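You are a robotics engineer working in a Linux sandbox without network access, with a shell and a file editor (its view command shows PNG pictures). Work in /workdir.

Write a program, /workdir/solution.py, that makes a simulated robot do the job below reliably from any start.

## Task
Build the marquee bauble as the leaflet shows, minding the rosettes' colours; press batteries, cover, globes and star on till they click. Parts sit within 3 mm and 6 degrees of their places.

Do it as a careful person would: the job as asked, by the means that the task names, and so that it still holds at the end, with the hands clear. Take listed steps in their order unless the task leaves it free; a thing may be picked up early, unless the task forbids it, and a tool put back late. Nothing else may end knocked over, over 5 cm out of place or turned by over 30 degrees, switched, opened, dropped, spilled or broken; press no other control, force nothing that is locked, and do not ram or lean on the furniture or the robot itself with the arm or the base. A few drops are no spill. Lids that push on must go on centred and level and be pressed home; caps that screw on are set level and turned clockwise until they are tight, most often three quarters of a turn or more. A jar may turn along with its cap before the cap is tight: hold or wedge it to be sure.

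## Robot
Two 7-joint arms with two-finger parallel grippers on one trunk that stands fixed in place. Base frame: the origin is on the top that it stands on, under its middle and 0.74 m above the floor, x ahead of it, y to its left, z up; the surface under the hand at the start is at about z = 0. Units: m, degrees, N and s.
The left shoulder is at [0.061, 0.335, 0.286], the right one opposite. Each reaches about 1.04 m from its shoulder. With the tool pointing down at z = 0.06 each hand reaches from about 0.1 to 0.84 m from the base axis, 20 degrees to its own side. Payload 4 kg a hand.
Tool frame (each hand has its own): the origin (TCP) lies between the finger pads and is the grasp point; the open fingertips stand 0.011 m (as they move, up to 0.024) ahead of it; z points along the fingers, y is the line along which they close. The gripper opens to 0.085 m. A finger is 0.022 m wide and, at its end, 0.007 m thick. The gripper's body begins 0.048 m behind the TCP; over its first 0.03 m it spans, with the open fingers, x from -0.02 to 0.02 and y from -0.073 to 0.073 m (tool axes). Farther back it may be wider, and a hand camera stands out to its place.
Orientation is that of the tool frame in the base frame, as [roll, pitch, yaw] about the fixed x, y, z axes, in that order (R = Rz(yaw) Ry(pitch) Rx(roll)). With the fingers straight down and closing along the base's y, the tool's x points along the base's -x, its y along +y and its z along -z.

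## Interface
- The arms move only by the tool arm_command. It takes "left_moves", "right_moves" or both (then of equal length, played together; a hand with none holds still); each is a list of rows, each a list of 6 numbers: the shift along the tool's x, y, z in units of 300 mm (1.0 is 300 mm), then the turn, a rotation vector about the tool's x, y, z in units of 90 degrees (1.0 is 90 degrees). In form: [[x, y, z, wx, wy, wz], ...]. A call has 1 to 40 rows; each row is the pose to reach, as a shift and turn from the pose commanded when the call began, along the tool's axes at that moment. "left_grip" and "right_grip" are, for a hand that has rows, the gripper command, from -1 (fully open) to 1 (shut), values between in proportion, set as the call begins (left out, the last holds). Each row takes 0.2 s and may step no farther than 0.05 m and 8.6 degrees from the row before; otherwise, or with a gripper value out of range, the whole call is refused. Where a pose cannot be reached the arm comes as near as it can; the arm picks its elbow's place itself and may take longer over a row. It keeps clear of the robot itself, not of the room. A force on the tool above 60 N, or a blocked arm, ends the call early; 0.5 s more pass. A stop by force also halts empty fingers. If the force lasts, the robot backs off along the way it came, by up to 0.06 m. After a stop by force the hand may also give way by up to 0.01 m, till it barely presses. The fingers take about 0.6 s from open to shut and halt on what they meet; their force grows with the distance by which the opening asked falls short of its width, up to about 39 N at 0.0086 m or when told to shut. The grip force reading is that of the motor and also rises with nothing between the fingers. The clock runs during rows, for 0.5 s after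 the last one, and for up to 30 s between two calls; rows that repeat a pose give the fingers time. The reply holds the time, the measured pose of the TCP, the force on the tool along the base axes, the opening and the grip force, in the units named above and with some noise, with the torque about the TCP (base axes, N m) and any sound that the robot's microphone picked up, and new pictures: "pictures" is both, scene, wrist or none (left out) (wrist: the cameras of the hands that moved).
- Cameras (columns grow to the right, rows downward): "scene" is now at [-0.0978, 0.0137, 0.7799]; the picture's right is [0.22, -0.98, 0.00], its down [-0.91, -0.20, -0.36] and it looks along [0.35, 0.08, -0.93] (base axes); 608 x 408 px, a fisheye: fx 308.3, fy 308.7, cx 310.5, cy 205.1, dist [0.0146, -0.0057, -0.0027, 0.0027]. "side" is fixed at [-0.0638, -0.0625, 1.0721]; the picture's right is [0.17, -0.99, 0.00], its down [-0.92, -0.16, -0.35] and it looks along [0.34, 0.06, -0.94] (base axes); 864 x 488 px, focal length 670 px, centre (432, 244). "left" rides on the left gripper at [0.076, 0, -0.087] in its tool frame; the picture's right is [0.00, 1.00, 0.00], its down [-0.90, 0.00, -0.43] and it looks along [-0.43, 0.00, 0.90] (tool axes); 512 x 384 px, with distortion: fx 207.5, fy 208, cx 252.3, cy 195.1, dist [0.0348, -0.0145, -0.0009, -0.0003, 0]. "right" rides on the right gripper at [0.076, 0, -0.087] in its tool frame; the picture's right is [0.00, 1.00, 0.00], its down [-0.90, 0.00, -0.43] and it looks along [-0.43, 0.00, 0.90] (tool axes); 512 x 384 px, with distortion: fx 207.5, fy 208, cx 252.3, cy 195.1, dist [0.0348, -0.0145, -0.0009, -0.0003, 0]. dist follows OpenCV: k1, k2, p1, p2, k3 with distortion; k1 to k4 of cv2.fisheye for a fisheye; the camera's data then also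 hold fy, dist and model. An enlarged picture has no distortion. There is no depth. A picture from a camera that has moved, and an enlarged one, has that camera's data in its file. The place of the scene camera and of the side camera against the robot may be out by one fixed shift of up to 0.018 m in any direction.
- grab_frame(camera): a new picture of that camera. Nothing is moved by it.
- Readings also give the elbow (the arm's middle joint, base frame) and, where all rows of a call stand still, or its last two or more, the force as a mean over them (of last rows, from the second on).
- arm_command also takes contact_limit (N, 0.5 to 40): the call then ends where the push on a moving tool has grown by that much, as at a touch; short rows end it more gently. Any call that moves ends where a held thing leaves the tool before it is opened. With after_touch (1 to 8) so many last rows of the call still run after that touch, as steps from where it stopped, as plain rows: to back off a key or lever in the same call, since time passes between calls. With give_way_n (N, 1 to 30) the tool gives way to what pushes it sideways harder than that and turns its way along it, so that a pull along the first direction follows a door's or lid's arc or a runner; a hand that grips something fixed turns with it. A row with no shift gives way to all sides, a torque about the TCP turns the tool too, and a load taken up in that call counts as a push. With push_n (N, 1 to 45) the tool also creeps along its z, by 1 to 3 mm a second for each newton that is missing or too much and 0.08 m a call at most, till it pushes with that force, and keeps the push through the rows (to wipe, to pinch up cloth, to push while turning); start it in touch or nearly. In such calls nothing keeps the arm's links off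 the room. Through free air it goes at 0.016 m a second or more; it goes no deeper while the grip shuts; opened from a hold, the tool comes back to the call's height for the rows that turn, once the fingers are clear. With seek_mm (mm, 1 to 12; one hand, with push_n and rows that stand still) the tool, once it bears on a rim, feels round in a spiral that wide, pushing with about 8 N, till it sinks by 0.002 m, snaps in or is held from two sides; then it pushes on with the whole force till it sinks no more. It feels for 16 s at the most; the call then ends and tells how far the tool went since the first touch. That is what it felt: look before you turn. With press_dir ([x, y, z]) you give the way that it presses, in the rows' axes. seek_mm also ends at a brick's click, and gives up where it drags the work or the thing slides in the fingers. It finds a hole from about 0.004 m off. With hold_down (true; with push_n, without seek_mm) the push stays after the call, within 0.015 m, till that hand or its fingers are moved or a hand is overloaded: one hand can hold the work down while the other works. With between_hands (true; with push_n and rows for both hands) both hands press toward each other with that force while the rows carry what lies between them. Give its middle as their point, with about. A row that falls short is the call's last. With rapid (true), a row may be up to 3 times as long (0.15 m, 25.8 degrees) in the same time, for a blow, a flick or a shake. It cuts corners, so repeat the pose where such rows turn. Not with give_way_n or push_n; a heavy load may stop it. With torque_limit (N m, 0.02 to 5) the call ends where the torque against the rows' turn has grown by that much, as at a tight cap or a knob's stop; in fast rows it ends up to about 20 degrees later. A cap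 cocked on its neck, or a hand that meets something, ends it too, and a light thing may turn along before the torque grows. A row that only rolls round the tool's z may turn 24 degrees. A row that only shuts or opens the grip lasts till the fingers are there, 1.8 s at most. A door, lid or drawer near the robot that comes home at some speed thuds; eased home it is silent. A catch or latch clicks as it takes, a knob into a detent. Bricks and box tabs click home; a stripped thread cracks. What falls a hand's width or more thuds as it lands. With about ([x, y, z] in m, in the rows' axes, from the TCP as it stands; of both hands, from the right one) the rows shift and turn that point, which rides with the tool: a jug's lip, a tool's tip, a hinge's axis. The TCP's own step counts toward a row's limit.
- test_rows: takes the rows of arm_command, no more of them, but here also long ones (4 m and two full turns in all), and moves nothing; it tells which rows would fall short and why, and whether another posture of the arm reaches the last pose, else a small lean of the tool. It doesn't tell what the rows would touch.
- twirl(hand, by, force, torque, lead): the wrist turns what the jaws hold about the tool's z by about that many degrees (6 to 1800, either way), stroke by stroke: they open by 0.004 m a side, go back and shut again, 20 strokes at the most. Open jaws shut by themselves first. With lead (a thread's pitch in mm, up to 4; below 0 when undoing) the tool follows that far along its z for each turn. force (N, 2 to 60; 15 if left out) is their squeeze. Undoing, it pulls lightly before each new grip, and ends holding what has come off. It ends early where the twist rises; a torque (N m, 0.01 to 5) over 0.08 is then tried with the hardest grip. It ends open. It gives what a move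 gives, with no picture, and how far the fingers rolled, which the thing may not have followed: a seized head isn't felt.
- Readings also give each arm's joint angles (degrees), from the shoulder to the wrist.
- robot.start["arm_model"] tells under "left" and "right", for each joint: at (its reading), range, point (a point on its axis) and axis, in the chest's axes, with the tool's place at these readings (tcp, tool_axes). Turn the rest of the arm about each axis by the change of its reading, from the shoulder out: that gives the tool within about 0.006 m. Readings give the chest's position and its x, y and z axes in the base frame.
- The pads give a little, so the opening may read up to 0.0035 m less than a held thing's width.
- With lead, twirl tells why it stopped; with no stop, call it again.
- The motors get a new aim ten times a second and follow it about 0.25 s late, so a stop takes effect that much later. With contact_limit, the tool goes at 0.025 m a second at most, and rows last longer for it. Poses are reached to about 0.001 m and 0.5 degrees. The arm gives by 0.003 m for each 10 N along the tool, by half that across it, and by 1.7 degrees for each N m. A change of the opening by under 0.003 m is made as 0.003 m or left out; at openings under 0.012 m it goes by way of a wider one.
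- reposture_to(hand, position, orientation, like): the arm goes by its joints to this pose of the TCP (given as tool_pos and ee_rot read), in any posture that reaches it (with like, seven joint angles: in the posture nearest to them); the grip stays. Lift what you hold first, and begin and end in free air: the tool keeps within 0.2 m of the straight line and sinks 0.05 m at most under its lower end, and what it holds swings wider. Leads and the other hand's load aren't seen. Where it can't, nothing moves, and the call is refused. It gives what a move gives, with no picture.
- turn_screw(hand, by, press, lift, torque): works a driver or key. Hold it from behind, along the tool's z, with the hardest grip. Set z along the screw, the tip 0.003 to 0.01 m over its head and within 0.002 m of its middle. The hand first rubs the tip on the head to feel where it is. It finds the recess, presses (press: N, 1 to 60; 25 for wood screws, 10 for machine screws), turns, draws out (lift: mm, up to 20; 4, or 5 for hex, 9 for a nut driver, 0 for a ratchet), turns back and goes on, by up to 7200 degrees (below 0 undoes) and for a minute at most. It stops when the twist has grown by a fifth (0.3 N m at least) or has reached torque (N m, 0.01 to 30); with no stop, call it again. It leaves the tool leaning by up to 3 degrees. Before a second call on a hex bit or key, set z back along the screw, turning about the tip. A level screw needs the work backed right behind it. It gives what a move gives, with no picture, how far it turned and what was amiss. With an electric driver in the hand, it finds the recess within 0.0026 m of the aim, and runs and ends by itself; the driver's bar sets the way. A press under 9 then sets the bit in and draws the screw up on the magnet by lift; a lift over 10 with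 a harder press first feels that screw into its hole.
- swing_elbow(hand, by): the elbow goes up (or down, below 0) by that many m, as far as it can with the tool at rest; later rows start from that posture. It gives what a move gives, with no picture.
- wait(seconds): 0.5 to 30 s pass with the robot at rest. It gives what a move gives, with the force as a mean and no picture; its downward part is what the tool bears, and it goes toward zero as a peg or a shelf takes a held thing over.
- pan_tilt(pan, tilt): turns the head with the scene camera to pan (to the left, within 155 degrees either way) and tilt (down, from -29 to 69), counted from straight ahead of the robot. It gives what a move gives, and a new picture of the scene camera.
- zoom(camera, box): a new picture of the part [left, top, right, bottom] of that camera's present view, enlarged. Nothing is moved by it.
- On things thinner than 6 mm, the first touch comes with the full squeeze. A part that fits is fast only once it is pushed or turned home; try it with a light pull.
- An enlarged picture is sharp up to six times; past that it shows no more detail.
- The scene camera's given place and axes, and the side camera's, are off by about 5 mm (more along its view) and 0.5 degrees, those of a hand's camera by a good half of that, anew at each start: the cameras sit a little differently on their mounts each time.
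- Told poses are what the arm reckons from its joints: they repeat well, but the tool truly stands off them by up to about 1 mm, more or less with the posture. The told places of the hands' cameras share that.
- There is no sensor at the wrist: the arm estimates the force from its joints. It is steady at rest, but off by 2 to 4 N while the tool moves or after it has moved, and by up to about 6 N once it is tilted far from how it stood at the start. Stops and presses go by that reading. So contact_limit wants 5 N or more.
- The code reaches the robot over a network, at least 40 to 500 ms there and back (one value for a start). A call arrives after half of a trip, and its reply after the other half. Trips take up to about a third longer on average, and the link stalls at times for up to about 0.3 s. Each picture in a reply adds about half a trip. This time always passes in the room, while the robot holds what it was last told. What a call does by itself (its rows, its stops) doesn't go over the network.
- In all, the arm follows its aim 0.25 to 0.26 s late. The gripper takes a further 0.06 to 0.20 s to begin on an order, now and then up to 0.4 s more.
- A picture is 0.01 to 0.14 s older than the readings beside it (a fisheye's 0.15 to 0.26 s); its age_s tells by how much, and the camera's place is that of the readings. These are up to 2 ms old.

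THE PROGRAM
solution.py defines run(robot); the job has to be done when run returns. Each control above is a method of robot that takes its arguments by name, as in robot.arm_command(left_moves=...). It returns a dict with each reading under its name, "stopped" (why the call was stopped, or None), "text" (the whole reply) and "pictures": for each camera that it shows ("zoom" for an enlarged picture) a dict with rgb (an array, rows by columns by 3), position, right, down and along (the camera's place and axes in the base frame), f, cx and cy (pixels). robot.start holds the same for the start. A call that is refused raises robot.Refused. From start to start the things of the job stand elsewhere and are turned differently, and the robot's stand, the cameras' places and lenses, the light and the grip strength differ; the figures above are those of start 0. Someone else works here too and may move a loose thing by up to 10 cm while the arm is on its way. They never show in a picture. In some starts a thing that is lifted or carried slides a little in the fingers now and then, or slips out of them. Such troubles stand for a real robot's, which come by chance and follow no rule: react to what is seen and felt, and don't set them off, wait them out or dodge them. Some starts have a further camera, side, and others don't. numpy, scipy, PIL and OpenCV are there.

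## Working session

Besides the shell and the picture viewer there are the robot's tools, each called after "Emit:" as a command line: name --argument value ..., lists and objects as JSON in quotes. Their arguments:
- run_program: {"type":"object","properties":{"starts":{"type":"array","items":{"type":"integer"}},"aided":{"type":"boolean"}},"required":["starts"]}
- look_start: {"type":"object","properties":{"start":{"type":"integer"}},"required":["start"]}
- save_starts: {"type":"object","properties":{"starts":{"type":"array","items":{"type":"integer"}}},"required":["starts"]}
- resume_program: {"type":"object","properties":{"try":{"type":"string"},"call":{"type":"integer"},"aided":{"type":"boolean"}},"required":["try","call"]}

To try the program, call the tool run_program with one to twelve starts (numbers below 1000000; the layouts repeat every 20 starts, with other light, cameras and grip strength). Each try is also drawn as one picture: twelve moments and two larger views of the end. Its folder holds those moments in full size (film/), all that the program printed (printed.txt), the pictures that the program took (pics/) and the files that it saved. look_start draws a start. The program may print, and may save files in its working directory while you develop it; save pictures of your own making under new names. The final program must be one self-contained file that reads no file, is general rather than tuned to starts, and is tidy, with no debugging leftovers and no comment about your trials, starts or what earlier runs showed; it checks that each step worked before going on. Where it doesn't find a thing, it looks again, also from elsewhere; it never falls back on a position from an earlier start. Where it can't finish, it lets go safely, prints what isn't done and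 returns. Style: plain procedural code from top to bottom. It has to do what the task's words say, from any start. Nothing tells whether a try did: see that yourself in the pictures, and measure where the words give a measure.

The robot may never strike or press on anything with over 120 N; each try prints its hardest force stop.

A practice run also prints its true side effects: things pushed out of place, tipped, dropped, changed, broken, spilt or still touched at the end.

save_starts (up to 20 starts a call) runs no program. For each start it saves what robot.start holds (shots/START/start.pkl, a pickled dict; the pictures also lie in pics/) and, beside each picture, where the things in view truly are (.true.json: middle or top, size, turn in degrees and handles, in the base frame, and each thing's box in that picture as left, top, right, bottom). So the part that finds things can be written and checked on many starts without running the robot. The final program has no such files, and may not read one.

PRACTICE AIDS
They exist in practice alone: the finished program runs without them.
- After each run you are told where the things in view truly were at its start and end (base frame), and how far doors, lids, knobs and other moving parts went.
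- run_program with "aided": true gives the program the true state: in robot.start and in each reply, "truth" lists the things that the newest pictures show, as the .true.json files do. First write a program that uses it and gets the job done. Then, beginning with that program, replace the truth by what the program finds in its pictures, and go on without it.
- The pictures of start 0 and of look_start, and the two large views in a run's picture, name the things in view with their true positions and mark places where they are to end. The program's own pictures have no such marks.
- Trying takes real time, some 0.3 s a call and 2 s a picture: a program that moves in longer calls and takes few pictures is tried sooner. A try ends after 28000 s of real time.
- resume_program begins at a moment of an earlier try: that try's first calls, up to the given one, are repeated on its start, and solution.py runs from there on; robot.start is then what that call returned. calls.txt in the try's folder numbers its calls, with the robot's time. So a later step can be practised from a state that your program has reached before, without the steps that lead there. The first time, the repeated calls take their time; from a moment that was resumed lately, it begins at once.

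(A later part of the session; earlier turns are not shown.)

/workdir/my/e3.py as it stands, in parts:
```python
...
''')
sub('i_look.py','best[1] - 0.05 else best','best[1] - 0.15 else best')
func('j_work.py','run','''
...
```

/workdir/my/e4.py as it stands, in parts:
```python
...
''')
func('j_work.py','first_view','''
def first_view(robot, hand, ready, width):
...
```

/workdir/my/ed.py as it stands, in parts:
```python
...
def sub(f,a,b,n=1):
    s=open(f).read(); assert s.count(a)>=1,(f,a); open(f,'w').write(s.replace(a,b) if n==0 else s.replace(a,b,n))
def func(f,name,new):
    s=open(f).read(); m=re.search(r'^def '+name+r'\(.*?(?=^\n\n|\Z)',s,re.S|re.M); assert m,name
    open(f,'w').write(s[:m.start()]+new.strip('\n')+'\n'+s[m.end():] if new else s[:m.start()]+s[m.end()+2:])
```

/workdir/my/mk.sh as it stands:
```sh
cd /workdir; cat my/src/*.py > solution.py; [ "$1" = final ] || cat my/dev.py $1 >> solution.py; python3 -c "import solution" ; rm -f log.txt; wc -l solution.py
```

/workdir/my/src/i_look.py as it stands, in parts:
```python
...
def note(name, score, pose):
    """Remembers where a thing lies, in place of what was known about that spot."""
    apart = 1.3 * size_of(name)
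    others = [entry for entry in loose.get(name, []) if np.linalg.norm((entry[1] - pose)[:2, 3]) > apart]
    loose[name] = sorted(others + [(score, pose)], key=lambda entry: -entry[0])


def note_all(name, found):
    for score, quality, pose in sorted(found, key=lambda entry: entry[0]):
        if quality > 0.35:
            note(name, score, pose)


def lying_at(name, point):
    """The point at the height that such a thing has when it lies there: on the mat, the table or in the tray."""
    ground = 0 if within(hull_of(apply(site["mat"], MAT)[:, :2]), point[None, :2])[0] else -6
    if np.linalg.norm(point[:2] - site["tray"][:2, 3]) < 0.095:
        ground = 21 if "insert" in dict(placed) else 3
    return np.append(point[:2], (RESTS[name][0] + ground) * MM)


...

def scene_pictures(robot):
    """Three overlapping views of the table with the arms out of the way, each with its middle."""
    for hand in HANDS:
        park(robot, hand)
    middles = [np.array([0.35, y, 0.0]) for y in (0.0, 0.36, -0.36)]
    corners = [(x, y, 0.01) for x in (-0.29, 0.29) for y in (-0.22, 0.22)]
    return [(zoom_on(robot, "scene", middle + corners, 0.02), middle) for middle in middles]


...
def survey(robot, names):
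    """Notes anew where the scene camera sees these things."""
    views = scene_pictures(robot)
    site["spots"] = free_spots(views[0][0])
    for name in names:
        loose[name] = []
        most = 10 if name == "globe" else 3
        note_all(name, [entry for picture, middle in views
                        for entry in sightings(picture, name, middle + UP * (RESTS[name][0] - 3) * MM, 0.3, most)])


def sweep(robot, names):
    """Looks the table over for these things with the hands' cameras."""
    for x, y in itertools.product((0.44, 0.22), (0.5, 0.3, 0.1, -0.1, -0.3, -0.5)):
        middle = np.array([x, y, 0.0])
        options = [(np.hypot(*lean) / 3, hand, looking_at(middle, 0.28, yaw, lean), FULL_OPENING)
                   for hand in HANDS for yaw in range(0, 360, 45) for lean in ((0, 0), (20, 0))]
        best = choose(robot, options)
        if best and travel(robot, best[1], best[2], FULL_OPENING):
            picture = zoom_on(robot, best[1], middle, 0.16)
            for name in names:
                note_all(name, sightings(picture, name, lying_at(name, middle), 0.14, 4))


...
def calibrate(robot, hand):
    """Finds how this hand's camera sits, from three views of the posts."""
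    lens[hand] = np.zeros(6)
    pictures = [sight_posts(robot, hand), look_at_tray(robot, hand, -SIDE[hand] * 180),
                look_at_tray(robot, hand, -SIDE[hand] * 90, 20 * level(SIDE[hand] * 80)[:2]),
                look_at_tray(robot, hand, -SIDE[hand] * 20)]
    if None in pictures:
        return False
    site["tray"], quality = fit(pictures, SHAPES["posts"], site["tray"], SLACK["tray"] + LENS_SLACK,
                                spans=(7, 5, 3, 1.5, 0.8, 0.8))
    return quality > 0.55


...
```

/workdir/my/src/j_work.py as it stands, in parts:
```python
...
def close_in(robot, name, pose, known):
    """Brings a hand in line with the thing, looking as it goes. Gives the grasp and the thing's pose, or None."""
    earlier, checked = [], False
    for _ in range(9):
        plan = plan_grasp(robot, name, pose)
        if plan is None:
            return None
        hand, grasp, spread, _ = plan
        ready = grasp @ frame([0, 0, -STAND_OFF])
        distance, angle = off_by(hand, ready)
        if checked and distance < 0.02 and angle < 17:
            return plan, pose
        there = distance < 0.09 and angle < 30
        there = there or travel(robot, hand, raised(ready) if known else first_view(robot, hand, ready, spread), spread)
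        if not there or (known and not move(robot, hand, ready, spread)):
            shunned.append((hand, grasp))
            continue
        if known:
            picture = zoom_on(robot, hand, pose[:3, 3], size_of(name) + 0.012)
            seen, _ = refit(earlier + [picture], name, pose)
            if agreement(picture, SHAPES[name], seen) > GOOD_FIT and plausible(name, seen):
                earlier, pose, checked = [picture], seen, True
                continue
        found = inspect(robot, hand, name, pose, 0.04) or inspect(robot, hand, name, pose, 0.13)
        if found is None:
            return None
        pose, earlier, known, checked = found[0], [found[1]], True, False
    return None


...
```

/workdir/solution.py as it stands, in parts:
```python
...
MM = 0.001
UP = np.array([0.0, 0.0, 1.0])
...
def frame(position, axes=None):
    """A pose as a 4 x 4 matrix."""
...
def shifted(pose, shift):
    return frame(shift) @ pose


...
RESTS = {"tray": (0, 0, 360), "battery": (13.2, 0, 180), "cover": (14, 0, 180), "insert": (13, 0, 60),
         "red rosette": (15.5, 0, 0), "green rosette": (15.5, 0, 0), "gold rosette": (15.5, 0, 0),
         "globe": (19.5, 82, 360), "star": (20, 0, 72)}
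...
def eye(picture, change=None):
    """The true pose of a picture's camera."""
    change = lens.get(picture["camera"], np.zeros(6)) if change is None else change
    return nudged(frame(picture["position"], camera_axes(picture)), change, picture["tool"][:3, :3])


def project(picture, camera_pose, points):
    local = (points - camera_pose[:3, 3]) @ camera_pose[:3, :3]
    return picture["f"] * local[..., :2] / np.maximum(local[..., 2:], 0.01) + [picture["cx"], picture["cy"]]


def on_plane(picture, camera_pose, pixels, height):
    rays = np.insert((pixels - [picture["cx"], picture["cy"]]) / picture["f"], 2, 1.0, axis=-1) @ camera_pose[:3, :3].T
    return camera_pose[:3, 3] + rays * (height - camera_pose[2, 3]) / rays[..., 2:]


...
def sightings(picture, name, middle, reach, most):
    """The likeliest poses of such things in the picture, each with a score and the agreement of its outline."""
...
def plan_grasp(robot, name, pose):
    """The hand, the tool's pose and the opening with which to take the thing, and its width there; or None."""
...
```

```bash
cd /workdir/my/src; cat f_vision.py g_search.py; cat ../dev.py ../lg.sh ../ed.py
```

```text
# ---------------------------------------------------------------- fitting shapes to pictures

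def nudged(pose, change, axes=np.eye(3)):
    """The pose shifted (mm) and turned (degrees) about its own origin, along the given axes."""
    return frame(pose[:3, 3] + axes @ change[:3] * MM, turn(axes @ change[3:]) @ pose[:3, :3])


def eye(picture, change=None):
    """The true pose of a picture's camera."""
    change = lens.get(picture["camera"], np.zeros(6)) if change is None else change
    return nudged(frame(picture["position"], camera_axes(picture)), change, picture["tool"][:3, :3])


def project(picture, camera_pose, points):
    local = (points - camera_pose[:3, 3]) @ camera_pose[:3, :3]
    return picture["f"] * local[..., :2] / np.maximum(local[..., 2:], 0.01) + [picture["cx"], picture["cy"]]


def on_plane(picture, camera_pose, pixels, height):
    rays = np.insert((pixels - [picture["cx"], picture["cy"]]) / picture["f"], 2, 1.0, axis=-1) @ camera_pose[:3, :3].T
    return camera_pose[:3, 3] + rays * (height - camera_pose[2, 3]) / rays[..., 2:]


def tinted(picture, weights):
    """How strongly each pixel answers to a tint's weights."""
    if weights not in picture:
        rgb = cv2.GaussianBlur(picture["rgb"].astype(np.float32), (0, 0), 0.8) + 12
        total = rgb.sum(axis=2)
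        picture[weights] = 0.25 * np.tanh(rgb @ np.float32(weights[:3]) / total / 0.25) + weights[3] * np.log(total)
    return picture[weights]


def sample(image, pixels):
    return map_coordinates(image, [pixels[..., 1], pixels[..., 0]], order=1, mode="nearest")


def hull_of(pixels):
    """The outline of a convex piece: its corners' numbers, the corners, and the sides' lengths and outward normals."""
    order = cv2.convexHull(pixels.astype(np.float32), returnPoints=False)[:, 0]
    sides = np.roll(pixels[order], -1, axis=0) - pixels[order]
    lengths = np.maximum(np.linalg.norm(sides, axis=1), 1e-9)
    return order, pixels[order], lengths, sides[:, ::-1] * [1, -1] / lengths[:, None]


def within(hull, pixels, margin=0.0):
    _, corners, _, normals = hull
    return (pixels @ normals.T - (corners * normals).sum(axis=1)).max(axis=1) < margin


def outline(picture, shape, pose, clipped=True):
    """Points along the shape's visible outline: in its own frame, their normals in the picture, and their tints."""
    camera_pose = eye(picture)
    scale = picture["f"] * MM / np.linalg.norm(pose[:3, 3] - camera_pose[:3, 3])
    hulls = [hull_of(project(picture, camera_pose, apply(pose, corners))) for _, corners in shape]
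    blinds = [hull_of(project(picture, camera_pose, corners)) for corners in picture["blinds"] if clipped]
    found = []
    for number, ((tint, corners), (order, _, lengths, normals)) in enumerate(zip(shape, hulls)):
        marks = np.append(0.0, np.cumsum(lengths))
        places = np.arange(0.5, marks[-1], max(2.0, 1.2 * scale))
        points = np.column_stack([np.interp(places, marks, row) for row in corners[np.append(order, order[0])].T])
        normals = normals[np.searchsorted(marks, places) - 1]
        pixels = project(picture, camera_pose, apply(pose, points))
        shown = np.full(len(points), tint is not None)
        for other, hull in enumerate(hulls):
            if other > number or (other < number and shape[other][0] == tint):
                shown &= ~within(hull, pixels + 0.7 * scale * normals)
        for hull in blinds:
            shown &= ~within(hull, pixels, 1.5 * scale)
        if clipped:
            shown &= np.all((pixels > 3) & (pixels < np.array(picture["rgb"].shape[1::-1]) - 4), axis=1)
        found.append((points[shown], normals[shown], np.full(shown.sum(), str(tint))))
    return [np.concatenate(column) for column in zip(*found)] + [scale]


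def edges(picture, shape, pose, span):
    """Seeks the edge within span millimetres of each outline point."""
    points, normals, tints, scale = outline(picture, shape, pose)
    pixels = project(picture, eye(picture), apply(pose, points))
    reach = int(max(span * scale, 2.0)) + 2
    steps = np.arange(-reach, reach + 1.0)
    offsets, strengths = np.zeros(len(points)), np.zeros(len(points))
    for tint in np.unique(tints):
        chosen = tints == tint
        across = pixels[chosen, None] + steps[:, None] * normals[chosen, None]
        along = normals[chosen, None, ::-1] * [1, -1]
        profiles = np.mean([[sample(tinted(picture, weights), across + side * along) for weights in TINTS[tint]]
                            for side in (-1.5, 0, 1.5)], axis=0)
        fall = (profiles[..., :-2] - profiles[..., 2:]).max(axis=0)
        before, here, after = fall[:, :-2], fall[:, 1:-1], fall[:, 2:]
        merit = np.where((here >= before) & (here > after), here, 0) * np.exp(-(steps[2:-2] / reach) ** 2)
        best = np.arange(len(merit)), merit.argmax(axis=1)
        bend = np.minimum(before[best] - 2 * here[best] + after[best], -1e-9)
        offsets[chosen] = steps[2:-2][best[1]] + np.clip((before[best] - after[best]) / (2 * bend), -0.5, 0.5)
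        strengths[chosen] = merit[best]
    return {"points": points, "normals": normals, "pixels": pixels + offsets[:, None] * normals, "scale": scale,
            "offsets": offsets, "weights": np.clip(strengths / 0.03, 0, 1)}


def misfit(change, pictures, found, start, slack, axes, span):
    """What fit makes small: the edges' distances from the outline, and the change against its slack."""
    pose, gaps = nudged(start, change[:6], axes), []
    for picture, edge in zip(pictures, found):
        camera_pose = eye(picture, change[6:] if len(change) > 6 else None)
        gap = ((project(picture, camera_pose, apply(pose, edge["points"])) - edge["pixels"]) * edge["normals"]).sum(1)
        soft = max(span / 4, 0.5 / edge["scale"])
        gap = soft * np.sign(gap) * np.sqrt(np.log1p((gap / edge["scale"] / soft) ** 2))
        gaps.append(min(2.5 * edge["scale"], 12.0) * gap * np.sqrt(edge["weights"] / max(len(gap), 40)))
    return np.concatenate(gaps + [np.arcsinh(change / slack)])


def agreement(picture, shape, pose):
    """The share of the shape's outline that the picture bears out."""
    edge = edges(picture, shape, pose, 2.5)
    whole = len(outline(picture, shape, pose, clipped=False)[0])
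    near = np.abs(edge["offsets"]) < 0.5 * edge["scale"] + 0.6
    return (near * edge["weights"]).sum() / max(len(near), 0.3 * whole, 1)


def fit(pictures, shape, start, slack, axes=np.eye(3), spans=(4, 2.5, 1.5, 0.8, 0.8)):
    """The pose near start that fits the pictures best, and how well. slack tells how far it may be expected to
    shift and turn along the axes; with six more values, the camera's correction is found as well."""
    change, pose = np.append(np.zeros(6), lens.get(pictures[0]["camera"], np.zeros(6)))[:len(slack)], start
    for span in spans:
        found = [edges(picture, shape, pose, span) for picture in pictures]
        change = least_squares(misfit, change, method="lm", xtol=1e-4,
                               args=(pictures, found, start, np.array(slack, float), axes, span)).x
        pose = nudged(start, change[:6], axes)
        if len(change) > 6:
            lens[pictures[0]["camera"]] = change[6:]
    return pose, np.mean([agreement(picture, shape, pose) for picture in pictures])


# ---------------------------------------------------------------- finding things in a picture

def size_of(name):
    return max(np.linalg.norm(corners, axis=1).max() for _, corners in SHAPES[name])


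def resting(name, point, yaw):
    return frame(point, turn(UP * yaw) @ turn([0, RESTS[name][1], 0]))


def facing(vectors, tint):
    """Edge directions as complex numbers; for the tint "white", both ways of an edge are the same."""
    return vectors * np.exp(1j * np.angle(vectors)) if tint == "white" else vectors


def hunches(picture, name, middle, reach):
    """Rough poses within reach of the middle where the picture's edges resemble the thing's outline."""
    camera_pose, shape, cell = eye(picture), SHAPES[name], min(size_of(name) / 15, 5 * MM)
    distance = np.linalg.norm(middle - camera_pose[:3, 3])
    half, rim = int(min(reach, distance / 8) / cell) + 1, int(1.8 * size_of(name) / cell)
    steps = np.arange(-half - rim, half + rim + 1) * cell
    grid = np.stack(np.meshgrid(steps, steps, [0.0], indexing="ij"), axis=-1)[:, :, 0]
    blur = 0.7 * cell * picture["f"] / distance
    images = {tint: cv2.GaussianBlur(tinted(picture, TINTS[tint][0]), (0, 0), blur) for tint, _ in shape}
    count, found = int(reach / (2 * half * cell) + 0.45), []
    for offset in np.ndindex(2 * count + 1, 2 * count + 1):
        centre = middle + np.append(np.array(offset) - count, 0) * 2 * half * cell
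        pixels = project(picture, camera_pose, centre + grid)
        shown = np.all((pixels > 1) & (pixels < np.array(picture["rgb"].shape[1::-1]) - 2), axis=-1)
        if not shown[rim:-rim, rim:-rim].any():
            continue
        spectra = {}
        for tint, image in images.items():
            rise_x, rise_y = np.gradient(sample(image, pixels))
            slope = -(rise_x + 1j * rise_y) * shown
            spectra[tint] = np.fft.fft2(facing(slope, tint) / (np.abs(slope) + 0.012))
        yaws, scores = np.arange(0, max(RESTS[name][2], 1), 12), []
        for yaw in yaws:
            pose = resting(name, centre, yaw)
            points, normals, tints, _ = outline(picture, shape, pose, clipped=False)
            marks = project(picture, camera_pose, apply(pose, points))
            here, on = (on_plane(picture, camera_pose, marks + part * normals[:, ::-1] * [1, -1], centre[2]) - centre
                        for part in (0, 1))
            outward = unit(on - here) @ [-1j, 1, 0]
            cells = np.round(here[:, :2] / cell).astype(int)
            total = 0
            for tint, spectrum in spectra.items():
                pattern = np.zeros(spectrum.shape, complex)
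                np.add.at(pattern, tuple(cells[tints == tint].T), facing(outward[tints == tint], tint))
                total = total + spectrum * np.conj(np.fft.fft2(pattern))
            scores.append(np.fft.ifft2(total).real / len(points))
        best = np.max(scores, axis=0)
        peaks = (best == maximum_filter(best, 9)) & (best > 0.22)
        for row, column in np.argwhere(peaks[rim:-rim, rim:-rim]) + rim:
            yaw = yaws[np.argmax(np.array(scores)[:, row, column])]
            found.append((best[row, column], resting(name, centre + grid[row, column], yaw)))
    return sorted(found, key=lambda entry: -entry[0])


def looks_like(picture, name, pose):
    """Whether what lies inside the outline has the thing's colour, and for a globe its smooth brightness."""
    ring = np.array([level(angle) for angle in range(0, 360, 10)])
    if name == "globe":
        inside = apply(pose, UP * 4 * MM) + 6.5 * MM * ring @ eye(picture)[:3, :3].T
    else:
        inside = apply(pose, ring * INSIDE[name] * MM)
    pixels = project(picture, eye(picture), inside)
    rgb = np.column_stack([sample(picture["rgb"][..., number], pixels) + 12.0 for number in range(3)])
    total = rgb.sum(axis=1)
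    gap = np.percentile(np.abs(rgb / total[:, None] - COLOURS[name]).max(axis=1), 70)
    if name != "globe":
        return gap < 0.11
    rough = np.median(np.abs(np.log(total / (np.roll(total, 2) + np.roll(total, -2)) * 2)))
    bright = np.median(total) / np.percentile(picture["rgb"][::8, ::8].sum(axis=2) + 36, 80)
    return gap < 0.05 and rough < 0.025 and bright > 0.68


def out_of_question(picture, name, point):
    """Whether what shows at this point is the leaflet, an arm, or a thing that has been built in already."""
    camera = eye(picture)[:3, 3]
    near, far = apply(np.linalg.inv(site["mat"]), [camera, point]) / MM
    before, behind = (x - LEAFLET_AHEAD - LEAFLET_SLOPE * z for x, _, z in (near, far))
    _, y, z = near + (far - near) * before / (before - behind)
    if behind > before and z > 0 and abs(y) < LEAFLET_HALF + 10:
        return True
    others = [((site["tray"] @ seat)[:3, 3], 0.012) for other, seat in placed if other == name]
    if name == "globe" and picture["camera"] == "scene":
        others += [(place, ARM_RADIUS) for hand in HANDS for end in (SHOULDER[hand] * [1, 1, 0], latest[hand + "_elbow"])
                   for place in np.linspace(SHOULDER[hand], end, 12)]
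    return any(np.linalg.norm(np.cross(place - camera, unit(point - camera))) < radius for place, radius in others)


def sightings(picture, name, middle, reach, most):
    """The likeliest poses of such things in the picture, each with a score and the agreement of its outline."""
    found = []
    for score, pose in hunches(picture, name, middle, reach):
        if len(found) == most:
            break
        if name == "tray" or (looks_like(picture, name, pose) and not out_of_question(picture, name, pose[:3, 3])):
            spans = (8, 5, 3, 1.5, 1) if size_of(name) > 0.04 else (4, 2.5, 1.5, 1)
            pose, quality = fit([picture], SHAPES[name], pose, SLACK[name], spans=spans)
            found.append((score * quality, quality, pose))
    return sorted(found, key=lambda entry: -entry[0])


# ======== development logging (not part of the final program)
import pickle as _pk, time as _tm, traceback as _tb
_log=open('log.txt','w'); _P=[]; _J=[]; _F=[]; _depth=[0]; _n=[0]
np.set_printoptions(precision=1,suppress=True,linewidth=200)
def L(*a): print(f"[{_n[0]} t{latest.get('time_s',0):.0f}]"+' '*_depth[0],*a,file=_log,flush=True)
def _ps(p):
    y,l=(heading(p[:3,0]),lean_of(p[:3,2])) if p[2,2]>-0.25 else yaw_and_lean(p)
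    return f"{p[:3,3]/MM}y{y:.1f}l{l}"
def _s(x):
    if isinstance(x,np.ndarray): return _ps(x) if x.shape==(4,4) else str(x/MM)
    if isinstance(x,dict): return f"pic{x.get('id')}"
    if isinstance(x,(tuple,list)): return '('+','.join(_s(v) for v in x[:5])+')'
    if isinstance(x,float): return f'{x:.3g}'
    return str(x)
def _wrap(name,show=True,enter=False,after=None):
    f=globals()[name]
    def g(*a,**k):
        args=' '.join(_s(v) for v in a if not isinstance(v,_Robot)) if show else ''
        if enter: L(name,args); _depth[0]+=1
        t=_tm.process_time(); r=f(*a,**k); t=_tm.process_time()-t
        if enter: _depth[0]-=1
        if not (enter and r is None and name not in('close_in',)): L(name,'' if enter else args,'->',_s(r),after(*a) if after else '',f'cpu{t:.0f}' if t>2 and not enter else '')
        return r
    globals()[name]=g
class _Robot:
    def __init__(s,r): s.r=r; s.truth=None; s.start=r.start; s.Refused=r.Refused
    def __getattr__(s,k):
        def g(**a):
            _n[0]+=1; r=getattr(s.r,k)(**a)
            h='left' if 'left_moves' in a else 'right'
            if k=='test_rows' and 'fall short' in r['text']: L('  ~test_rows:',re.sub(r'would fall short: row[ ,0-9]*','',r['text'])[:90].replace('\n',' '))
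            if k=='reposture_to': L('  ~reposture')
            heard=re.search(r'heard:.*',r.get('text',''))
            if k=='arm_command' and (heard or 'push_n' in a or (r['stopped'] and 'contact_limit' not in a)):
                L('  ~',{x:a[x] for x in a if x in('push_n','seek_mm')},np.array(r[h+'_tool_pos'])/MM,'F',np.array(r[h+'_ft_force']),heard and heard.group(0)[:40],(r['stopped'] or '')[:70])
            if 'left_joint angles' in r: _J.append((_n[0],k,a,{x:r[x] for x in r if x not in('pictures','truth','text')}))
            if 'truth' in r and k=='zoom': s.truth=r['truth']
            return r
        return g
_z=zoom_on
def zoom_on(robot,*a):
    p=_z(robot,*a); p['id']=_n[0]; q={k:v for k,v in p.items() if k!='rgb'}; q['jpg']=cv2.imencode('.webp',p['rgb'],[cv2.IMWRITE_WEBP_QUALITY,97])[1]; q['lens']=dict(lens); q['truth']=getattr(robot,'truth',None); _P.append(q); return p
_f=fit
def fit(pics,shape,start,slack,*a,**k):
    r=_f(pics,shape,start,slack,*a,**k)
    if pics[-1]['camera'] in HANDS: _F.append(([p['id'] for p in pics],next((n for n in SHAPES if SHAPES[n] is shape),None) or shape,start,slack,r[0],r[1]))
    return r
def _st(robot,hand,*a): return f"at {_ps(measured(hand))} F{np.array(latest[hand+'_ft_force'])} o{opening(hand)/MM:.1f} q7 {latest[hand+'_joint angles'][6]:.0f}"
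for _k in ('build_in','pick_up','stand_up','put_down','lose','set_in','press','survey','sweep'): _wrap(_k,show=_k not in('survey',),enter=True)
_wrap('calibrate',after=lambda r,h:f"{_ps(site['tray'])} {lens.get(h)} q{_F[-1][-1]:.2f}")
_wrap('plan_grasp',show=False); _wrap('inspect',show=False); _wrap('refit',show=False,after=lambda p,*a:_s(p)); _wrap('sight_seat',show=False,after=lambda *a:f'{_ps(site["tray"])} q{max(f[-1] for f in _F[-9:] if f[0]==_F[-1][0]):.2f} pic{_F[-1][0]}')
_wrap('sight_held',after=lambda r:f"q{max(f[-1] for f in _F[-16:] if f[0]==_F[-1][0]):.2f} n{sum(f[0]==_F[-1][0] for f in _F[-16:])} in {held['pose'][:3,3]/MM} now {_ps(measured(held['hand'])@held['pose'])}")
_wrap('feel',show=False,after=lambda r,h,g,*a:f"{h[0]} err{(measured(h)-g)[:2,3]/MM} "+_st(r,h)); _wrap('lies_in',show=False,after=lambda r,h,n,s:'goal '+_ps(site['tray']@s)); _wrap('read_direction',show=False,after=lambda *a:_ps(measured(held['hand'])@held['pose']))
_wrap('sight_posts',show=False,after=lambda *a:_ps(site['tray'])+f' q{_F[-1][-1]:.2f}'); _wrap('find_tray',show=False,after=lambda *a:_ps(site['tray']))
_wrap('set_grip',show=False,after=lambda r,h,w:f"ask {w/MM:.1f} o{opening(h)/MM:.1f} f{latest[h+'_grasp_force']}")
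_tr=travel
def travel(robot,hand,goal,*a):
    r=_tr(robot,hand,goal,*a)
    if not r: L('TRAVEL FAILED',hand,_ps(goal),_st(robot,hand))
    return r
_run=run
def run(robot):
    try: _run(_Robot(robot))
    except Exception: L(_tb.format_exc()); print(_tb.format_exc()[-600:])
    print(f"t={latest['time_s']:.0f} calls={_n[0]} pics={len(_P)} cpu={_tm.process_time():.0f}")
    _pk.dump(dict(pics=_P,fits=_F,calls=_J,model=robot.start.get('arm_model'),site=site,placed=placed),open('dev.pkl','wb'))
# lg.sh run fromcall tocall
awk -v a=$2 -v b=$3 '{n=substr($1,2)+0; if ($1 ~ /^\[/) k=n; if (k>=a && k<=b) print}' /workdir/runs/$1/log.txt | grep -v -E "set_grip|pick_up  -> True|set_in  -> True|build_in  -> True|press  -> True|inspect  -> \(|refit.*,0\.[0-5][0-9]*\) " | sed -E 's/ +/ /g; s/\[ /[/g; s/ \]/]/g; s/ t[0-9]+\]/]/' | cut -c1-${4:-140}
import re,os
os.chdir('/workdir/my/src')
def sub(f,a,b,n=1):
    s=open(f).read(); assert s.count(a)>=1,(f,a); open(f,'w').write(s.replace(a,b) if n==0 else s.replace(a,b,n))
def func(f,name,new):
    s=open(f).read(); m=re.search(r'^def '+name+r'\(.*?(?=^\n\n|\Z)',s,re.S|re.M); assert m,name
    open(f,'w').write(s[:m.start()]+new.strip('\n')+'\n'+s[m.end():] if new else s[:m.start()]+s[m.end()+2:])
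```

```bash
cd /workdir; sh my/lg.sh 015_start0 0 2000 150 | head -70; echo; sh my/lg.sh 015_start3 0 2000 150 | tail -40
```

```text
[6] find_tray -> True [360.3 -24. 0.]y-0.5l[0. -0.] cpu2
[8] sight_posts -> pic8 [353.6 -12.9 -0.]y-0.0l[0. 0.] q0.96 cpu3
[14] calibrate left -> True [351.2 -14.6 -0.]y-0.0l[0. 0.] [2.5 1.3 -1.6 -0.1 0.1 -0.] q0.98 cpu3
[17] sight_posts -> pic17 [350.3 -16.2 -0.]y0.5l[-0. 0.] q0.46 
[23] calibrate right -> True [350.7 -14.8 -0.]y-0.1l[-0. -0.] [0.9 1.1 -4.9 -0.1 -0. -0.] q0.97 cpu3
[23] survey 
[27] build_in battery [139.5 0. 29.5]y-90.0l[0. 0.]
[27] pick_up battery [272.9 231.6 10.1]y89.8l[0. 0.1] False
[28] plan_grasp -> (left,[272.9 229.9 30.5]y-90.2l[-0. -4.9],0.0283,14.3) 
[31] refit -> ([272.3 231.4 12.]y90.0l[0. -0.2],0.947) (pic31) 
[32] plan_grasp -> (left,[272.3 229.5 32.4]y-90.0l[-0. -5.2],0.0283,14.3) 
[34] refit -> ([272.1 231. 12.6]y89.9l[0.1 -0.7],0.987) (pic31,pic34) 
[35] plan_grasp -> (left,[272.1 228.9 33.]y-90.1l[-0. -5.7],0.0283,14.3) 
[39] feel -> 0.477 l err[0.8 -0.] at [272.9 228.9 33.5]y-90.1l[0.2 -5.5] F[-0.7 0.2 2.] o28.5 q7 33 
[42] set_in [139.5 0. 29.5]y-90.0l[0. 0.]
[43] sight_held -> pic43 q0.99 n1 in [-0. 0.7 21.2] now [271.5 231.3 104.]y90.3l[-0.5 -0.9] 
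[43] read_direction -> None [271.5 231.3 104.]y-89.7l[-0.5 -0.9] 
[46] sight_seat -> True [351.3 -14. -0.]y-0.2l[-0. 0.] q0.97 pic[46] 
[49] sight_held -> pic49 q0.99 n1 in [-0.1 0.8 21.] now [490.1 -14.8 50.3]y-89.0l[-0.2 0.2] 
[52] feel -> 5.88 l err[0.7 -1.] at [492.3 -17.3 50.3]y-91.7l[-0.2 -4.7] F[0. 0.3 0.3] o14.4 q7 39 
[54] press left [491.6 -15.5 36.6]
[59] feel -> 8.38 l err[0.3 0.1] at [491.9 -15.4 59.]y-91.7l[0. -0.] F[0.8 0.2 -0.2] o0.0 q7 42 
[60] ~ {'push_n': 12} [492.8 -15.8 53.5] F [1. 2.3 10.6] heard: snap 
[62] build_in battery [114.1 0. 29.5]y-90.0l[0. 0.]
[62] pick_up battery [273.1 322.4 10.]y89.8l[-0. 0.1] False
[62] plan_grasp -> None 
[62] pick_up -> False 
[62] pick_up battery [262.2 -577. 10.2]y158.8l[-0.1 0.] False
[65] plan_grasp -> (right,[262.2 -577. 30.7]y-21.2l[-0.1 0.],0.0283,14.3) 
[68] inspect -> None 
[69] refit -> ([210.3 -497. 8.7]y76.3l[-8.8 -12.],0.613) (pic69) 
[69] refit -> ([210.3 -497. 8.7]y76.3l[-8.8 -12.],0.613) (pic69) 
[69] refit -> ([206.7 -522.7 8.2]y75.8l[-8.8 -12.1],0.604) (pic69) 
[69] inspect -> None 
[69] pick_up -> False 
[69] pick_up battery [318.7 -597.5 10.1]y158.8l[0. 0.] False
[70] plan_grasp -> (right,[318.8 -597.5 30.6]y-21.2l[0. -0.],0.0283,14.3) 
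[73] inspect -> None 
[74] inspect -> None 
[74] pick_up -> False 
[74] survey 
[78] pick_up battery [273.1 322.4 10.]y89.9l[-0. 0.1] False
[78] plan_grasp -> None 
[78] pick_up -> False 
[78] pick_up battery [262.2 -577. 10.2]y158.8l[-0. 0.] False
[79] plan_grasp -> (right,[262.2 -577. 30.7]y-21.2l[-0. 0.],0.0283,14.3) 
[82] inspect -> None 
[83] refit -> ([210. -496.9 8.8]y81.0l[-15. 0.2],0.6) (pic83) 
[83] inspect -> None 
[83] pick_up -> False 
[83] pick_up battery [325.7 -599.9 10.6]y158.8l[-0.1 0.] False
[84] plan_grasp -> (right,[325.7 -599.9 31.1]y-21.2l[-0.1 0.],0.0283,14.3) 
[87] inspect -> None 
[88] inspect -> None 
[88] pick_up -> False 
[88] sweep (battery)
[128] pick_up battery [273.7 324.2 7.5]y90.2l[0. -0.3] False
[128] plan_grasp -> None 
[128] pick_up -> False 
[128] pick_up battery [271.4 -584.2 7.4]y163.7l[-0.1 0.] False
[129] ~test_rows: right hand (row 5: joint 1 at its end (1 is at the shoulder); short by 0.023 m and 11.0 de
[130] ~test_rows: right hand (row 15: joint 1 at its end (1 is at the shoulder); short by 0.007 m and 11.0 d
[131] ~test_rows: right hand (row 6: joint 1 at its end (1 is at the shoulder); short by 0.021 m and 10.0 de
[132] ~test_rows: right hand (row 5: joint 1 at its end (1 is at the shoulder); short by 0.015 m and 8.0 deg
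[133] ~test_rows: right hand (row 14: joint 1 at its end (1 is at the shoulder); short by 0.007 m and 15.0 d
[134] ~test_rows: right hand (row 16: joint 1 at its end (1 is at the shoulder); short by 0.006 m and 10.0 d
[136] ~reposture
[137] plan_grasp -> (right,[271.3 -584.1 27.9]y-16.3l[-0.1 0.],0.0283,14.3) 
[140] inspect -> None 
[141] refit -> ([211. -498.2 9.5]y81.7l[-15. 0.2],0.761) (pic141) 

[137] refit -> ([206. -512.7 52.]y85.0l[0.2 0.],0.779) (pic137) 
[137] inspect -> None 
[138] inspect -> None 
[138] pick_up -> False 
[138] pick_up battery [354.1 -556.6 7.4]y34.6l[-0. -0.] False
[139] plan_grasp -> (right,[354.1 -556.6 27.9]y-145.4l[-0. -0.],0.0283,14.3) 
[142] inspect -> None 
[143] inspect -> None 
[143] pick_up -> False 
[143] pick_up battery [310.5 -490.1 7.3]y39.5l[0. 0.] False
[144] plan_grasp -> (right,[310.5 -490.1 27.8]y-140.5l[0. 0.],0.0283,14.3) 
[147] inspect -> None 
[148] refit -> ([211.7 -492.3 7.2]y83.8l[-0. -0.2],0.619) (pic148) 
[148] inspect -> None 
[148] pick_up -> False 
[148] pick_up battery [345.5 -609.4 7.]y40.8l[-0. -0.] False
[149] plan_grasp -> (right,[345.5 -609.4 27.5]y-139.2l[-0. -0.],0.0283,14.3) 
[152] inspect -> None 
[153] inspect -> None 
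[153] pick_up -> False 
[153] survey 
[158] pick_up battery [274.3 317.5 10.1]y89.8l[0. 0.1] False
[158] plan_grasp -> None 
[158] pick_up -> False 
[158] pick_up battery [283.7 -579.7 10.3]y166.0l[0. 0.] False
[159] plan_grasp -> (right,[283.7 -579.7 30.8]y-14.0l[0. -0.],0.0283,14.3) 
[162] inspect -> None 
[163] refit -> ([210.7 -496.6 8.3]y84.0l[0. -0.],0.741) (pic163) 
[164] plan_grasp -> (right,[210.3 -500.2 28.5]y-96.0l[-1. -9.9],0.0283,14.3) 
[168] refit -> ([204.4 -528.6 43.3]y85.0l[-0.2 -1.2],0.865) (pic168) 
[168] refit -> ([204.4 -528.6 43.3]y85.0l[-0.2 -1.2],0.865) (pic168) 
[168] inspect -> None 
[169] inspect -> None 
[169] pick_up -> False 
[169] pick_up battery [315.5 -592.4 10.1]y158.7l[0. -0.] False
[170] plan_grasp -> (right,[315.5 -592.4 30.6]y-21.3l[0. -0.],0.0283,14.3) 
[173] inspect -> None 
[174] inspect -> None 
[174] pick_up -> False 
[174] build_in -> False 
```

```bash
cd /workdir/my; cat > /tmp/e1.py <<'EOF'
import sys; sys.path.insert(0,'/workdir/my')
from ed import *
func('i_look.py','note_all','')
sub('i_look.py','def scene_pictures(robot):','''def note_all(name, views, reach, most):
    """Notes such things around the middles of these pictures, at the height that they have where they lie."""
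    found = [(score, picture, pose) for picture, middle in views for score, quality, pose
             in sightings(picture, name, middle + UP * (RESTS[name][0] - 3) * MM, reach, most) if quality > 0.35]
    for score, picture, pose in sorted(found, key=lambda entry: entry[0]):
        pixel, height = project(picture, eye(picture), pose[:3, 3]), lying_at(name, pose[:3, 3])[2]
        note(name, score, frame(on_plane(picture, eye(picture), pixel, height), pose[:3, :3]))


def scene_pictures(robot):''')
sub('i_look.py','''        most = 10 if name == "globe" else 3
        note_all(name, [entry for picture, middle in views
                        for entry in sightings(picture, name, middle + UP * (RESTS[name][0] - 3) * MM, 0.3, most)])
''','''        note_all(name, views, 0.3, 10 if name == "globe" else 3)
''')
sub('i_look.py','note_all(name, sightings(picture, name, lying_at(name, middle), 0.14, 4))','note_all(name, [(picture, middle)], 0.14, 4)')
sub('i_look.py','from three views of the posts','from four views of the posts')
sub('j_work.py','        plan = plan_grasp(robot, name, pose)\n','        plan = plan_grasp(robot, name, pose) or plan_grasp(robot, name, shifted(pose, UP * 2 * MM))\n')
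EOF
python3 /tmp/e1.py; sh mk.sh; python3 -c "import ast;ast.parse(open('/workdir/solution.py').read())"; sed -n 1,30p src/i_look.py; cd ..; sh my/lg.sh 015_start5 330 2000 150 | grep -v -E "sight_seat|sight_held|plan_grasp" | cut -c1-130 | head -120
```

```text
1483 solution.py


# ---------------------------------------------------------------- looking around

def note(name, score, pose):
    """Remembers where a thing lies, in place of what was known about that spot."""
    apart = 1.3 * size_of(name)
    others = [entry for entry in loose.get(name, []) if np.linalg.norm((entry[1] - pose)[:2, 3]) > apart]
    loose[name] = sorted(others + [(score, pose)], key=lambda entry: -entry[0])


def lying_at(name, point):
    """The point at the height that such a thing has when it lies there: on the mat, the table or in the tray."""
    ground = 0 if within(hull_of(apply(site["mat"], MAT)[:, :2]), point[None, :2])[0] else -6
    if np.linalg.norm(point[:2] - site["tray"][:2, 3]) < 0.095:
        ground = 21 if "insert" in dict(placed) else 3
    return np.append(point[:2], (RESTS[name][0] + ground) * MM)


def plausible(name, pose):
    return abs(pose[2, 3] - lying_at(name, pose[:3, 3])[2]) < 0.026


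def note_all(name, views, reach, most):
    """Notes such things around the middles of these pictures, at the height that they have where they lie."""
    found = [(score, picture, pose) for picture, middle in views for score, quality, pose
             in sightings(picture, name, middle + UP * (RESTS[name][0] - 3) * MM, reach, most) if quality > 0.35]
    for score, picture, pose in sorted(found, key=lambda entry: entry[0]):
        pixel, height = project(picture, eye(picture), pose[:3, 3]), lying_at(name, pose[:3, 3])[2]
        note(name, score, frame(on_plane(picture, eye(picture), pixel, height), pose[:3, :3]))
[336] feel -> 1.04 r err[0.4 0.3] at [296.3 -86.3 43.7]y149.2l[-0.6 0.7] F[0.7 -1.1 1.] o38.4 q7 37 
[340] refit -> ([297.6 -86.9 21.7]y40.4l[0.6 -0.3],0.991) (pic340) 
[340] lies_in -> True goal [298.3 -87.2 23.]y43.5l[-0. 0.] 
[340] build_in red rosette [0. 60. 23.]y0.0l[0. 0.]
[340] pick_up red rosette [476.2 -288.6 12.8]y-0.9l[-0.5 0.4] False
[344] refit -> ([477.6 -289.4 16.6]y0.2l[-0.3 -0.1],1) (pic344) 
[347] refit -> ([477.5 -289.4 15.1]y0.9l[-0.8 0.5],0.939) (pic344,pic347) 
[352] feel -> 0.288 r err[-0.7 0.1] at [476.6 -289.1 34.4]y119.9l[-0.6 0.9] F[-0.1 -0.9 -0.2] o54.1 q7 57 
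[355] set_in [0. 60. 23.]y0.0l[0. 0.]
[364] feel -> 2.2 r err[-0.3 0.3] at [348.8 -57.3 43.9]y162.2l[-0.5 0.8] F[-0.7 -0.2 1.3] o40.0 q7 59 
[368] refit -> ([351.5 -55.5 21.7]y42.8l[0.5 -0.2],0.985) (pic368) 
[368] lies_in -> True goal [350.5 -57.8 23.]y43.5l[-0. 0.] 
[368] survey 
[373] build_in globe [52. 30. 47.]y0.0l[0. 0.]
[373] pick_up globe [307.7 -357.3 16.1]y177.8l[-81.8 3.3] False
[377] refit -> ([307.7 -358.4 20.]y-169.2l[-81.7 -5.3],1) (pic377) 
[380] refit -> ([307.8 -358.7 19.3]y-162.3l[-83.5 -5.7],0.995) (pic377,pic380) 
[385] feel -> -0.279 r err[0.8 -0.1] at [308.9 -358.7 36.]y3.9l[1.1 0.1] F[0.8 -0.7 1.] o41.2 q7 -44 
[388] stand_up 
[389] put_down [475.5 -221.5 36.2]y90.0l[-0. -0.]
[392] feel -> 0.374 r err[0.7 -0.3] at [476.2 -221.8 36.2]y90.2l[0.1 -0.2] F[-0.6 -0.8 1.3] o24.8 q7 23 
[394] pick_up globe [476.2 -222.5 19.5]y-73.6l[0.3 -85.] True
[400] refit -> ([476.5 -219.5 18.6]y-80.6l[0.8 -79.9],1) (pic400) 
[405] feel -> -0.624 r err[-0.2 -0.] at [476.4 -226.7 33.3]y-89.5l[0.4 -25.4] F[-0.9 -1. 0.] o42.8 q7 -81 
[408] stand_up 
[409] put_down [478.6 -235.1 35.2]y103.3l[12.4 -53.]
[413] feel -> 1.45 r err[0.2 0.5] at [478.8 -234.6 36.2]y103.3l[12.4 -53.2] F[-0.9 -1.8 3.8] o24.8 q7 78 
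[415] pick_up globe [475.7 -221.7 26.5]y105.0l[-0. -0.2] True
[420] refit -> ([476.2 -221.3 26.3]y0.0l[-0. 0.],1) (pic420) 
[425] feel -> -0.371 r err[-0.2 0.7] at [476. -220.6 42.9]y134.9l[0.1 0.1] F[0.3 -0.3 -0.1] o42.8 q7 60 
[428] set_in [52. 30. 47.]y0.0l[0. 0.]
[437] feel -> 7 r err[-0.3 0.7] at [401.7 -85.3 64.9]y148.1l[0.3 -0.2] F[-0.5 -1.3 1.2] o26.5 q7 53 
[441] refit -> ([402.6 -85.4 48.3]y-0.0l[0. -0.],1) (pic441) 
[441] lies_in -> True goal [402.5 -85.7 47.]y13.5l[-0. 0.] 
[441] press right [402.2 -84.9 61.5]
[446] feel -> 9.25 r err[0.6 -0.1] at [402.8 -85. 84.8]y148.1l[-0.2 -0.1] F[0.1 0.4 1.7] o0.0 q7 54 
[447] ~ {'push_n': 12} [402.8 -84.8 83.3] F [0.2 -2.3 11.4] heard: snap 
[449] build_in globe [52. -30. 47.]y0.0l[0. 0.]
[449] pick_up globe [315.6 -251.9 16.2]y61.5l[39.3 72.3] False
[453] refit -> ([315.6 -251.5 19.9]y63.8l[34.7 71.8],0.989) (pic453) 
[453] refit -> ([252.3 -251.9 19.9]y-48.5l[53.2 -61.4],0.947) (pic453) 
[456] refit -> ([315.4 -252.1 18.5]y61.0l[35. 72.3],0.988) (pic453,pic456) 
[461] feel -> 0.873 r err[0.4 0.8] at [319. -244.8 34.5]y64.0l[11.1 22.3] F[-1. -1. 0.6] o41.6 q7 -21 
[464] stand_up 
[465] put_down [479.4 -236. 36.2]y105.5l[15.1 -53.3]
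[468] feel -> 1.12 r err[0. -0.4] at [479.4 -236.4 36.8]y106.1l[15.4 -53.3] F[-0.1 -1.9 4.3] o24.8 q7 81 
[470] pick_up globe [475.5 -222.6 26.2]y105.4l[-0.2 -0.2] True
[475] refit -> ([475.7 -222.2 26.2]y0.0l[-0. 0.],0.987) (pic475) 
[480] feel -> 0.214 r err[-0.1 -0.7] at [475.6 -222.9 43.4]y135.1l[0.1 -0.1] F[-0.6 -0.9 0.6] o42.8 q7 60 
[483] set_in [52. -30. 47.]y0.0l[0. 0.]
[492] feel -> 6.93 r err[-0.1 0.6] at [401.2 -146.1 65.8]y148.7l[0.1 -0.1] F[-0.5 -1.9 0.3] o25.5 q7 56 
[496] refit -> ([401.1 -145.2 48.4]y0.0l[0. -0.],0.877) (pic496) 
[496] lies_in -> True goal [400.9 -145.7 47.]y13.5l[-0. 0.] 
[496] press right [400.8 -145.1 61.4]
[501] feel -> 9.35 r err[-0.1 0.3] at [400.7 -144.8 84.8]y148.7l[0.1 -0.1] F[-0.1 -1.2 0.3] o0.0 q7 58 
[502] ~ {'push_n': 12} [401.1 -144.6 84.5] F [-2.3 -2.7 10.7] None 
[503] ~ {'push_n': 20} [402. -144.8 83.2] F [-0.8 -2.3 18.9] heard: snap 
[505] build_in globe [0. -60. 47.]y0.0l[0. 0.]
[505] pick_up globe [252.3 -251.9 19.9]y-48.5l[53.2 -61.4] False
[510] refit -> ([252.6 -252.9 19.4]y-46.2l[53. -58.2],0.963) (pic510) 
[513] refit -> ([252.4 -252.7 19.]y-46.2l[53.2 -58.5],0.95) (pic510,pic513) 
[518] feel -> 0.265 r err[-0.6 -0.3] at [256.6 -258.3 34.8]y-48.0l[16.9 -18.6] F[0.7 -0.5 1.5] o41.2 q7 -66 
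[521] stand_up 
[522] put_down [479.1 -235.9 35.3]y104.5l[13.7 -52.2]
[525] feel -> 1.6 r err[0.4 0.] at [479.5 -235.9 36.4]y104.5l[13.6 -52.6] F[0.8 -1.6 2.2] o24.8 q7 75 
[527] pick_up globe [475.9 -222.1 26.7]y104.9l[-0.1 -0.3] True
[532] refit -> ([476.2 -221.6 26.2]y0.0l[-0. 0.],0.987) (pic532) 
[537] feel -> -0.543 r err[0.4 -0.5] at [476.6 -222.1 42.7]y134.8l[0.1 -0.4] F[0.4 -1.4 -0.3] o42.8 q7 58 
[540] set_in [0. -60. 47.]y0.0l[0. 0.]
[549] feel -> 7.36 r err[0.2 -0.1] at [348.9 -175.1 64.8]y148.5l[0.5 -0.3] F[-0.6 -0.8 1.6] o25.5 q7 47 
[553] refit -> ([348.3 -174.2 48.4]y0.0l[0. 0.],0.986) (pic553) 
[553] lies_in -> True goal [348.4 -174. 47.]y13.5l[-0. 0.] 
[553] press right [348.5 -174. 61.9]
[558] feel -> 8.93 r err[-0.1 -0.2] at [348.4 -174.2 84.8]y148.8l[-0. -0.2] F[-2.2 -1.6 1.3] o0.0 q7 49 
[559] ~ {'push_n': 12} [348.9 -173.8 84.5] F [-3.2 -2.4 11.] None 
[560] ~ {'push_n': 20} [349.5 -172.9 83.8] F [-2.3 -2.7 19.2] None 
[561] ~ {'push_n': 28} [349.9 -172.9 83.] F [-2.6 -3.4 28.3] heard: snap 
[563] build_in globe [-52. -30. 47.]y0.0l[0. 0.]
[563] pick_up globe [219.5 -382.2 16.2]y43.2l[60.4 55.6] False
[567] refit -> ([222.4 -386.5 13.6]y43.7l[56.6 56.4],0.878) (pic567) 
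[570] refit -> ([222.3 -387. 12.9]y52.4l[56.7 56.2],0.925) (pic567,pic570) 
[575] feel -> -0.135 r err[-0.9 -0.] at [225.9 -380.2 30.2]y42.1l[14.6 21.4] F[0. -2. -0.5] o41.6 q7 -46 
[578] stand_up 
[579] put_down [477.6 -237.9 35.8]y97.5l[7.4 -54.]
[582] feel -> 1.8 r err[0.2 0.4] at [477.8 -237.5 37.1]y97.7l[7.4 -54.] F[0.9 -0.1 3.3] o25.3 q7 71 
[584] pick_up globe [475.7 -221.8 26.8]y105.1l[-0.1 -0.] True
[589] refit -> ([475.9 -220.6 26.3]y0.0l[-0. 0.],1) (pic589) 
[594] feel -> -0.197 r err[-0.2 -0.2] at [475.7 -220.8 43.1]y135.1l[0.1 0.4] F[0.7 -0.7 0.7] o40.0 q7 59 
[597] set_in [-52. -30. 47.]y0.0l[0. 0.]
[606] feel -> 11.5 r err[-0.3 0.7] at [296.6 -141.9 69.5]y163.5l[0.1 0.4] F[-1.7 -0.3 0.4] o26.0 q7 50 
[615] feel -> 12.1 r err[0.1 -0.1] at [297.8 -142.6 70.1]y163.5l[-0.4 0.4] F[0.4 -1.1 1.] o26.0 q7 49 
[624] feel -> 6.96 r err[0.1 -0.1] at [296.8 -141.8 65.4]y163.6l[0. 0.4] F[-1.1 0.4 1.1] o26.0 q7 50 
[628] refit -> ([297.6 -141.9 48.1]y-0.0l[0. -0.],0.974) (pic628) 
[628] lies_in -> True goal [297.4 -142.4 47.]y28.5l[-0. 0.] 
[628] press right [297.5 -141.6 61.5]
[633] feel -> 9.25 r err[0.9 -0.2] at [298.4 -141.8 84.7]y163.5l[-0. -0.1] F[1. -0.3 1.6] o0.0 q7 52 
[634] ~ {'push_n': 12} [298.4 -141.7 83.5] F [1.1 -2.3 10.9] heard: snap 
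[636] build_in globe [-52. 30. 47.]y0.0l[0. 0.]
[636] pick_up globe [539.7 -412.5 16.3]y103.9l[-18.9 79.6] False
[641] refit -> ([542.2 -416.5 13.8]y104.6l[-19.6 76.6],0.933) (pic641) 
[644] refit -> ([542.6 -417. 12.7]y103.3l[-19.2 77.6],0.952) (pic641,pic644) 
[649] feel -> -0.639 r err[0.1 -0.3] at [542.7 -410.2 29.8]y106.0l[-0.3 21.8] F[-0.3 -1.7 -0.7] o41.6 q7 46 
[652] stand_up 
[653] put_down [477.2 -237.9 34.9]y95.8l[5.9 -58.5]
[657] feel -> 1.65 r err[0. 0.2] at [477.2 -237.7 36.1]y96.1l[6. -58.4] F[0. -2.5 4.9] o25.3 q7 76 
[659] pick_up globe [475.5 -222. 26.7]y90.2l[-0.2 0.] True
[664] refit -> ([475.8 -220.5 26.3]y0.0l[-0. 0.],0.987) (pic664) 
[669] feel -> 0.239 r err[-0.1 0.5] at [475.7 -220. 43.5]y135.0l[-0.2 0.2] F[1.1 -0.1 0.5] o40.0 q7 60 
[672] set_in [-52. 30. 47.]y0.0l[0. 0.]
[681] feel -> 12.2 r err[-0.2 0.5] at [298.6 -81.6 70.7]y163.7l[-0.1 -0.3] F[0.1 0.1 1.] o24.8 q7 50 
[690] feel -> 12 r err[-0.2 -0.2] at [299.2 -82.2 70.8]y163.7l[-0.5 0.] F[1.2 -1.2 -0.5] o24.8 q7 50 
[699] feel -> 11.9 r err[0.1 0.1] at [298.2 -81.1 70.9]y163.7l[0. 0.] F[0. -0.8 0.2] o24.8 q7 50 
[708] feel -> 6.57 r err[0.2 0.1] at [297.7 -82.1 65.4]y163.2l[-0.4 0.] F[0.5 -1.7 0.1] o24.8 q7 49 
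[712] refit -> ([298.7 -82.1 48.4]y-0.0l[0. -0.],0.929) (pic712) 
[712] lies_in -> True goal [299.6 -82.1 47.]y28.5l[0. 0.] 
[712] press right [299. -82. 61.1]
[717] feel -> 9.44 r err[0.8 -0.1] at [299.8 -82.1 84.5]y163.2l[-0. -0.] F[0.3 -0.3 1.] o0.0 q7 52 
[718] ~ {'push_n': 12} [300. -81.8 84.2] F [0.1 -2.9 12.6] None 
[719] ~ {'push_n': 20} [299.9 -81.5 83.9] F [0.4 -3.1 20.] None 
[720] ~ {'push_n': 28} [299.9 -81.1 83.] F [-0.1 -4.1 28.8] heard: snap 
```

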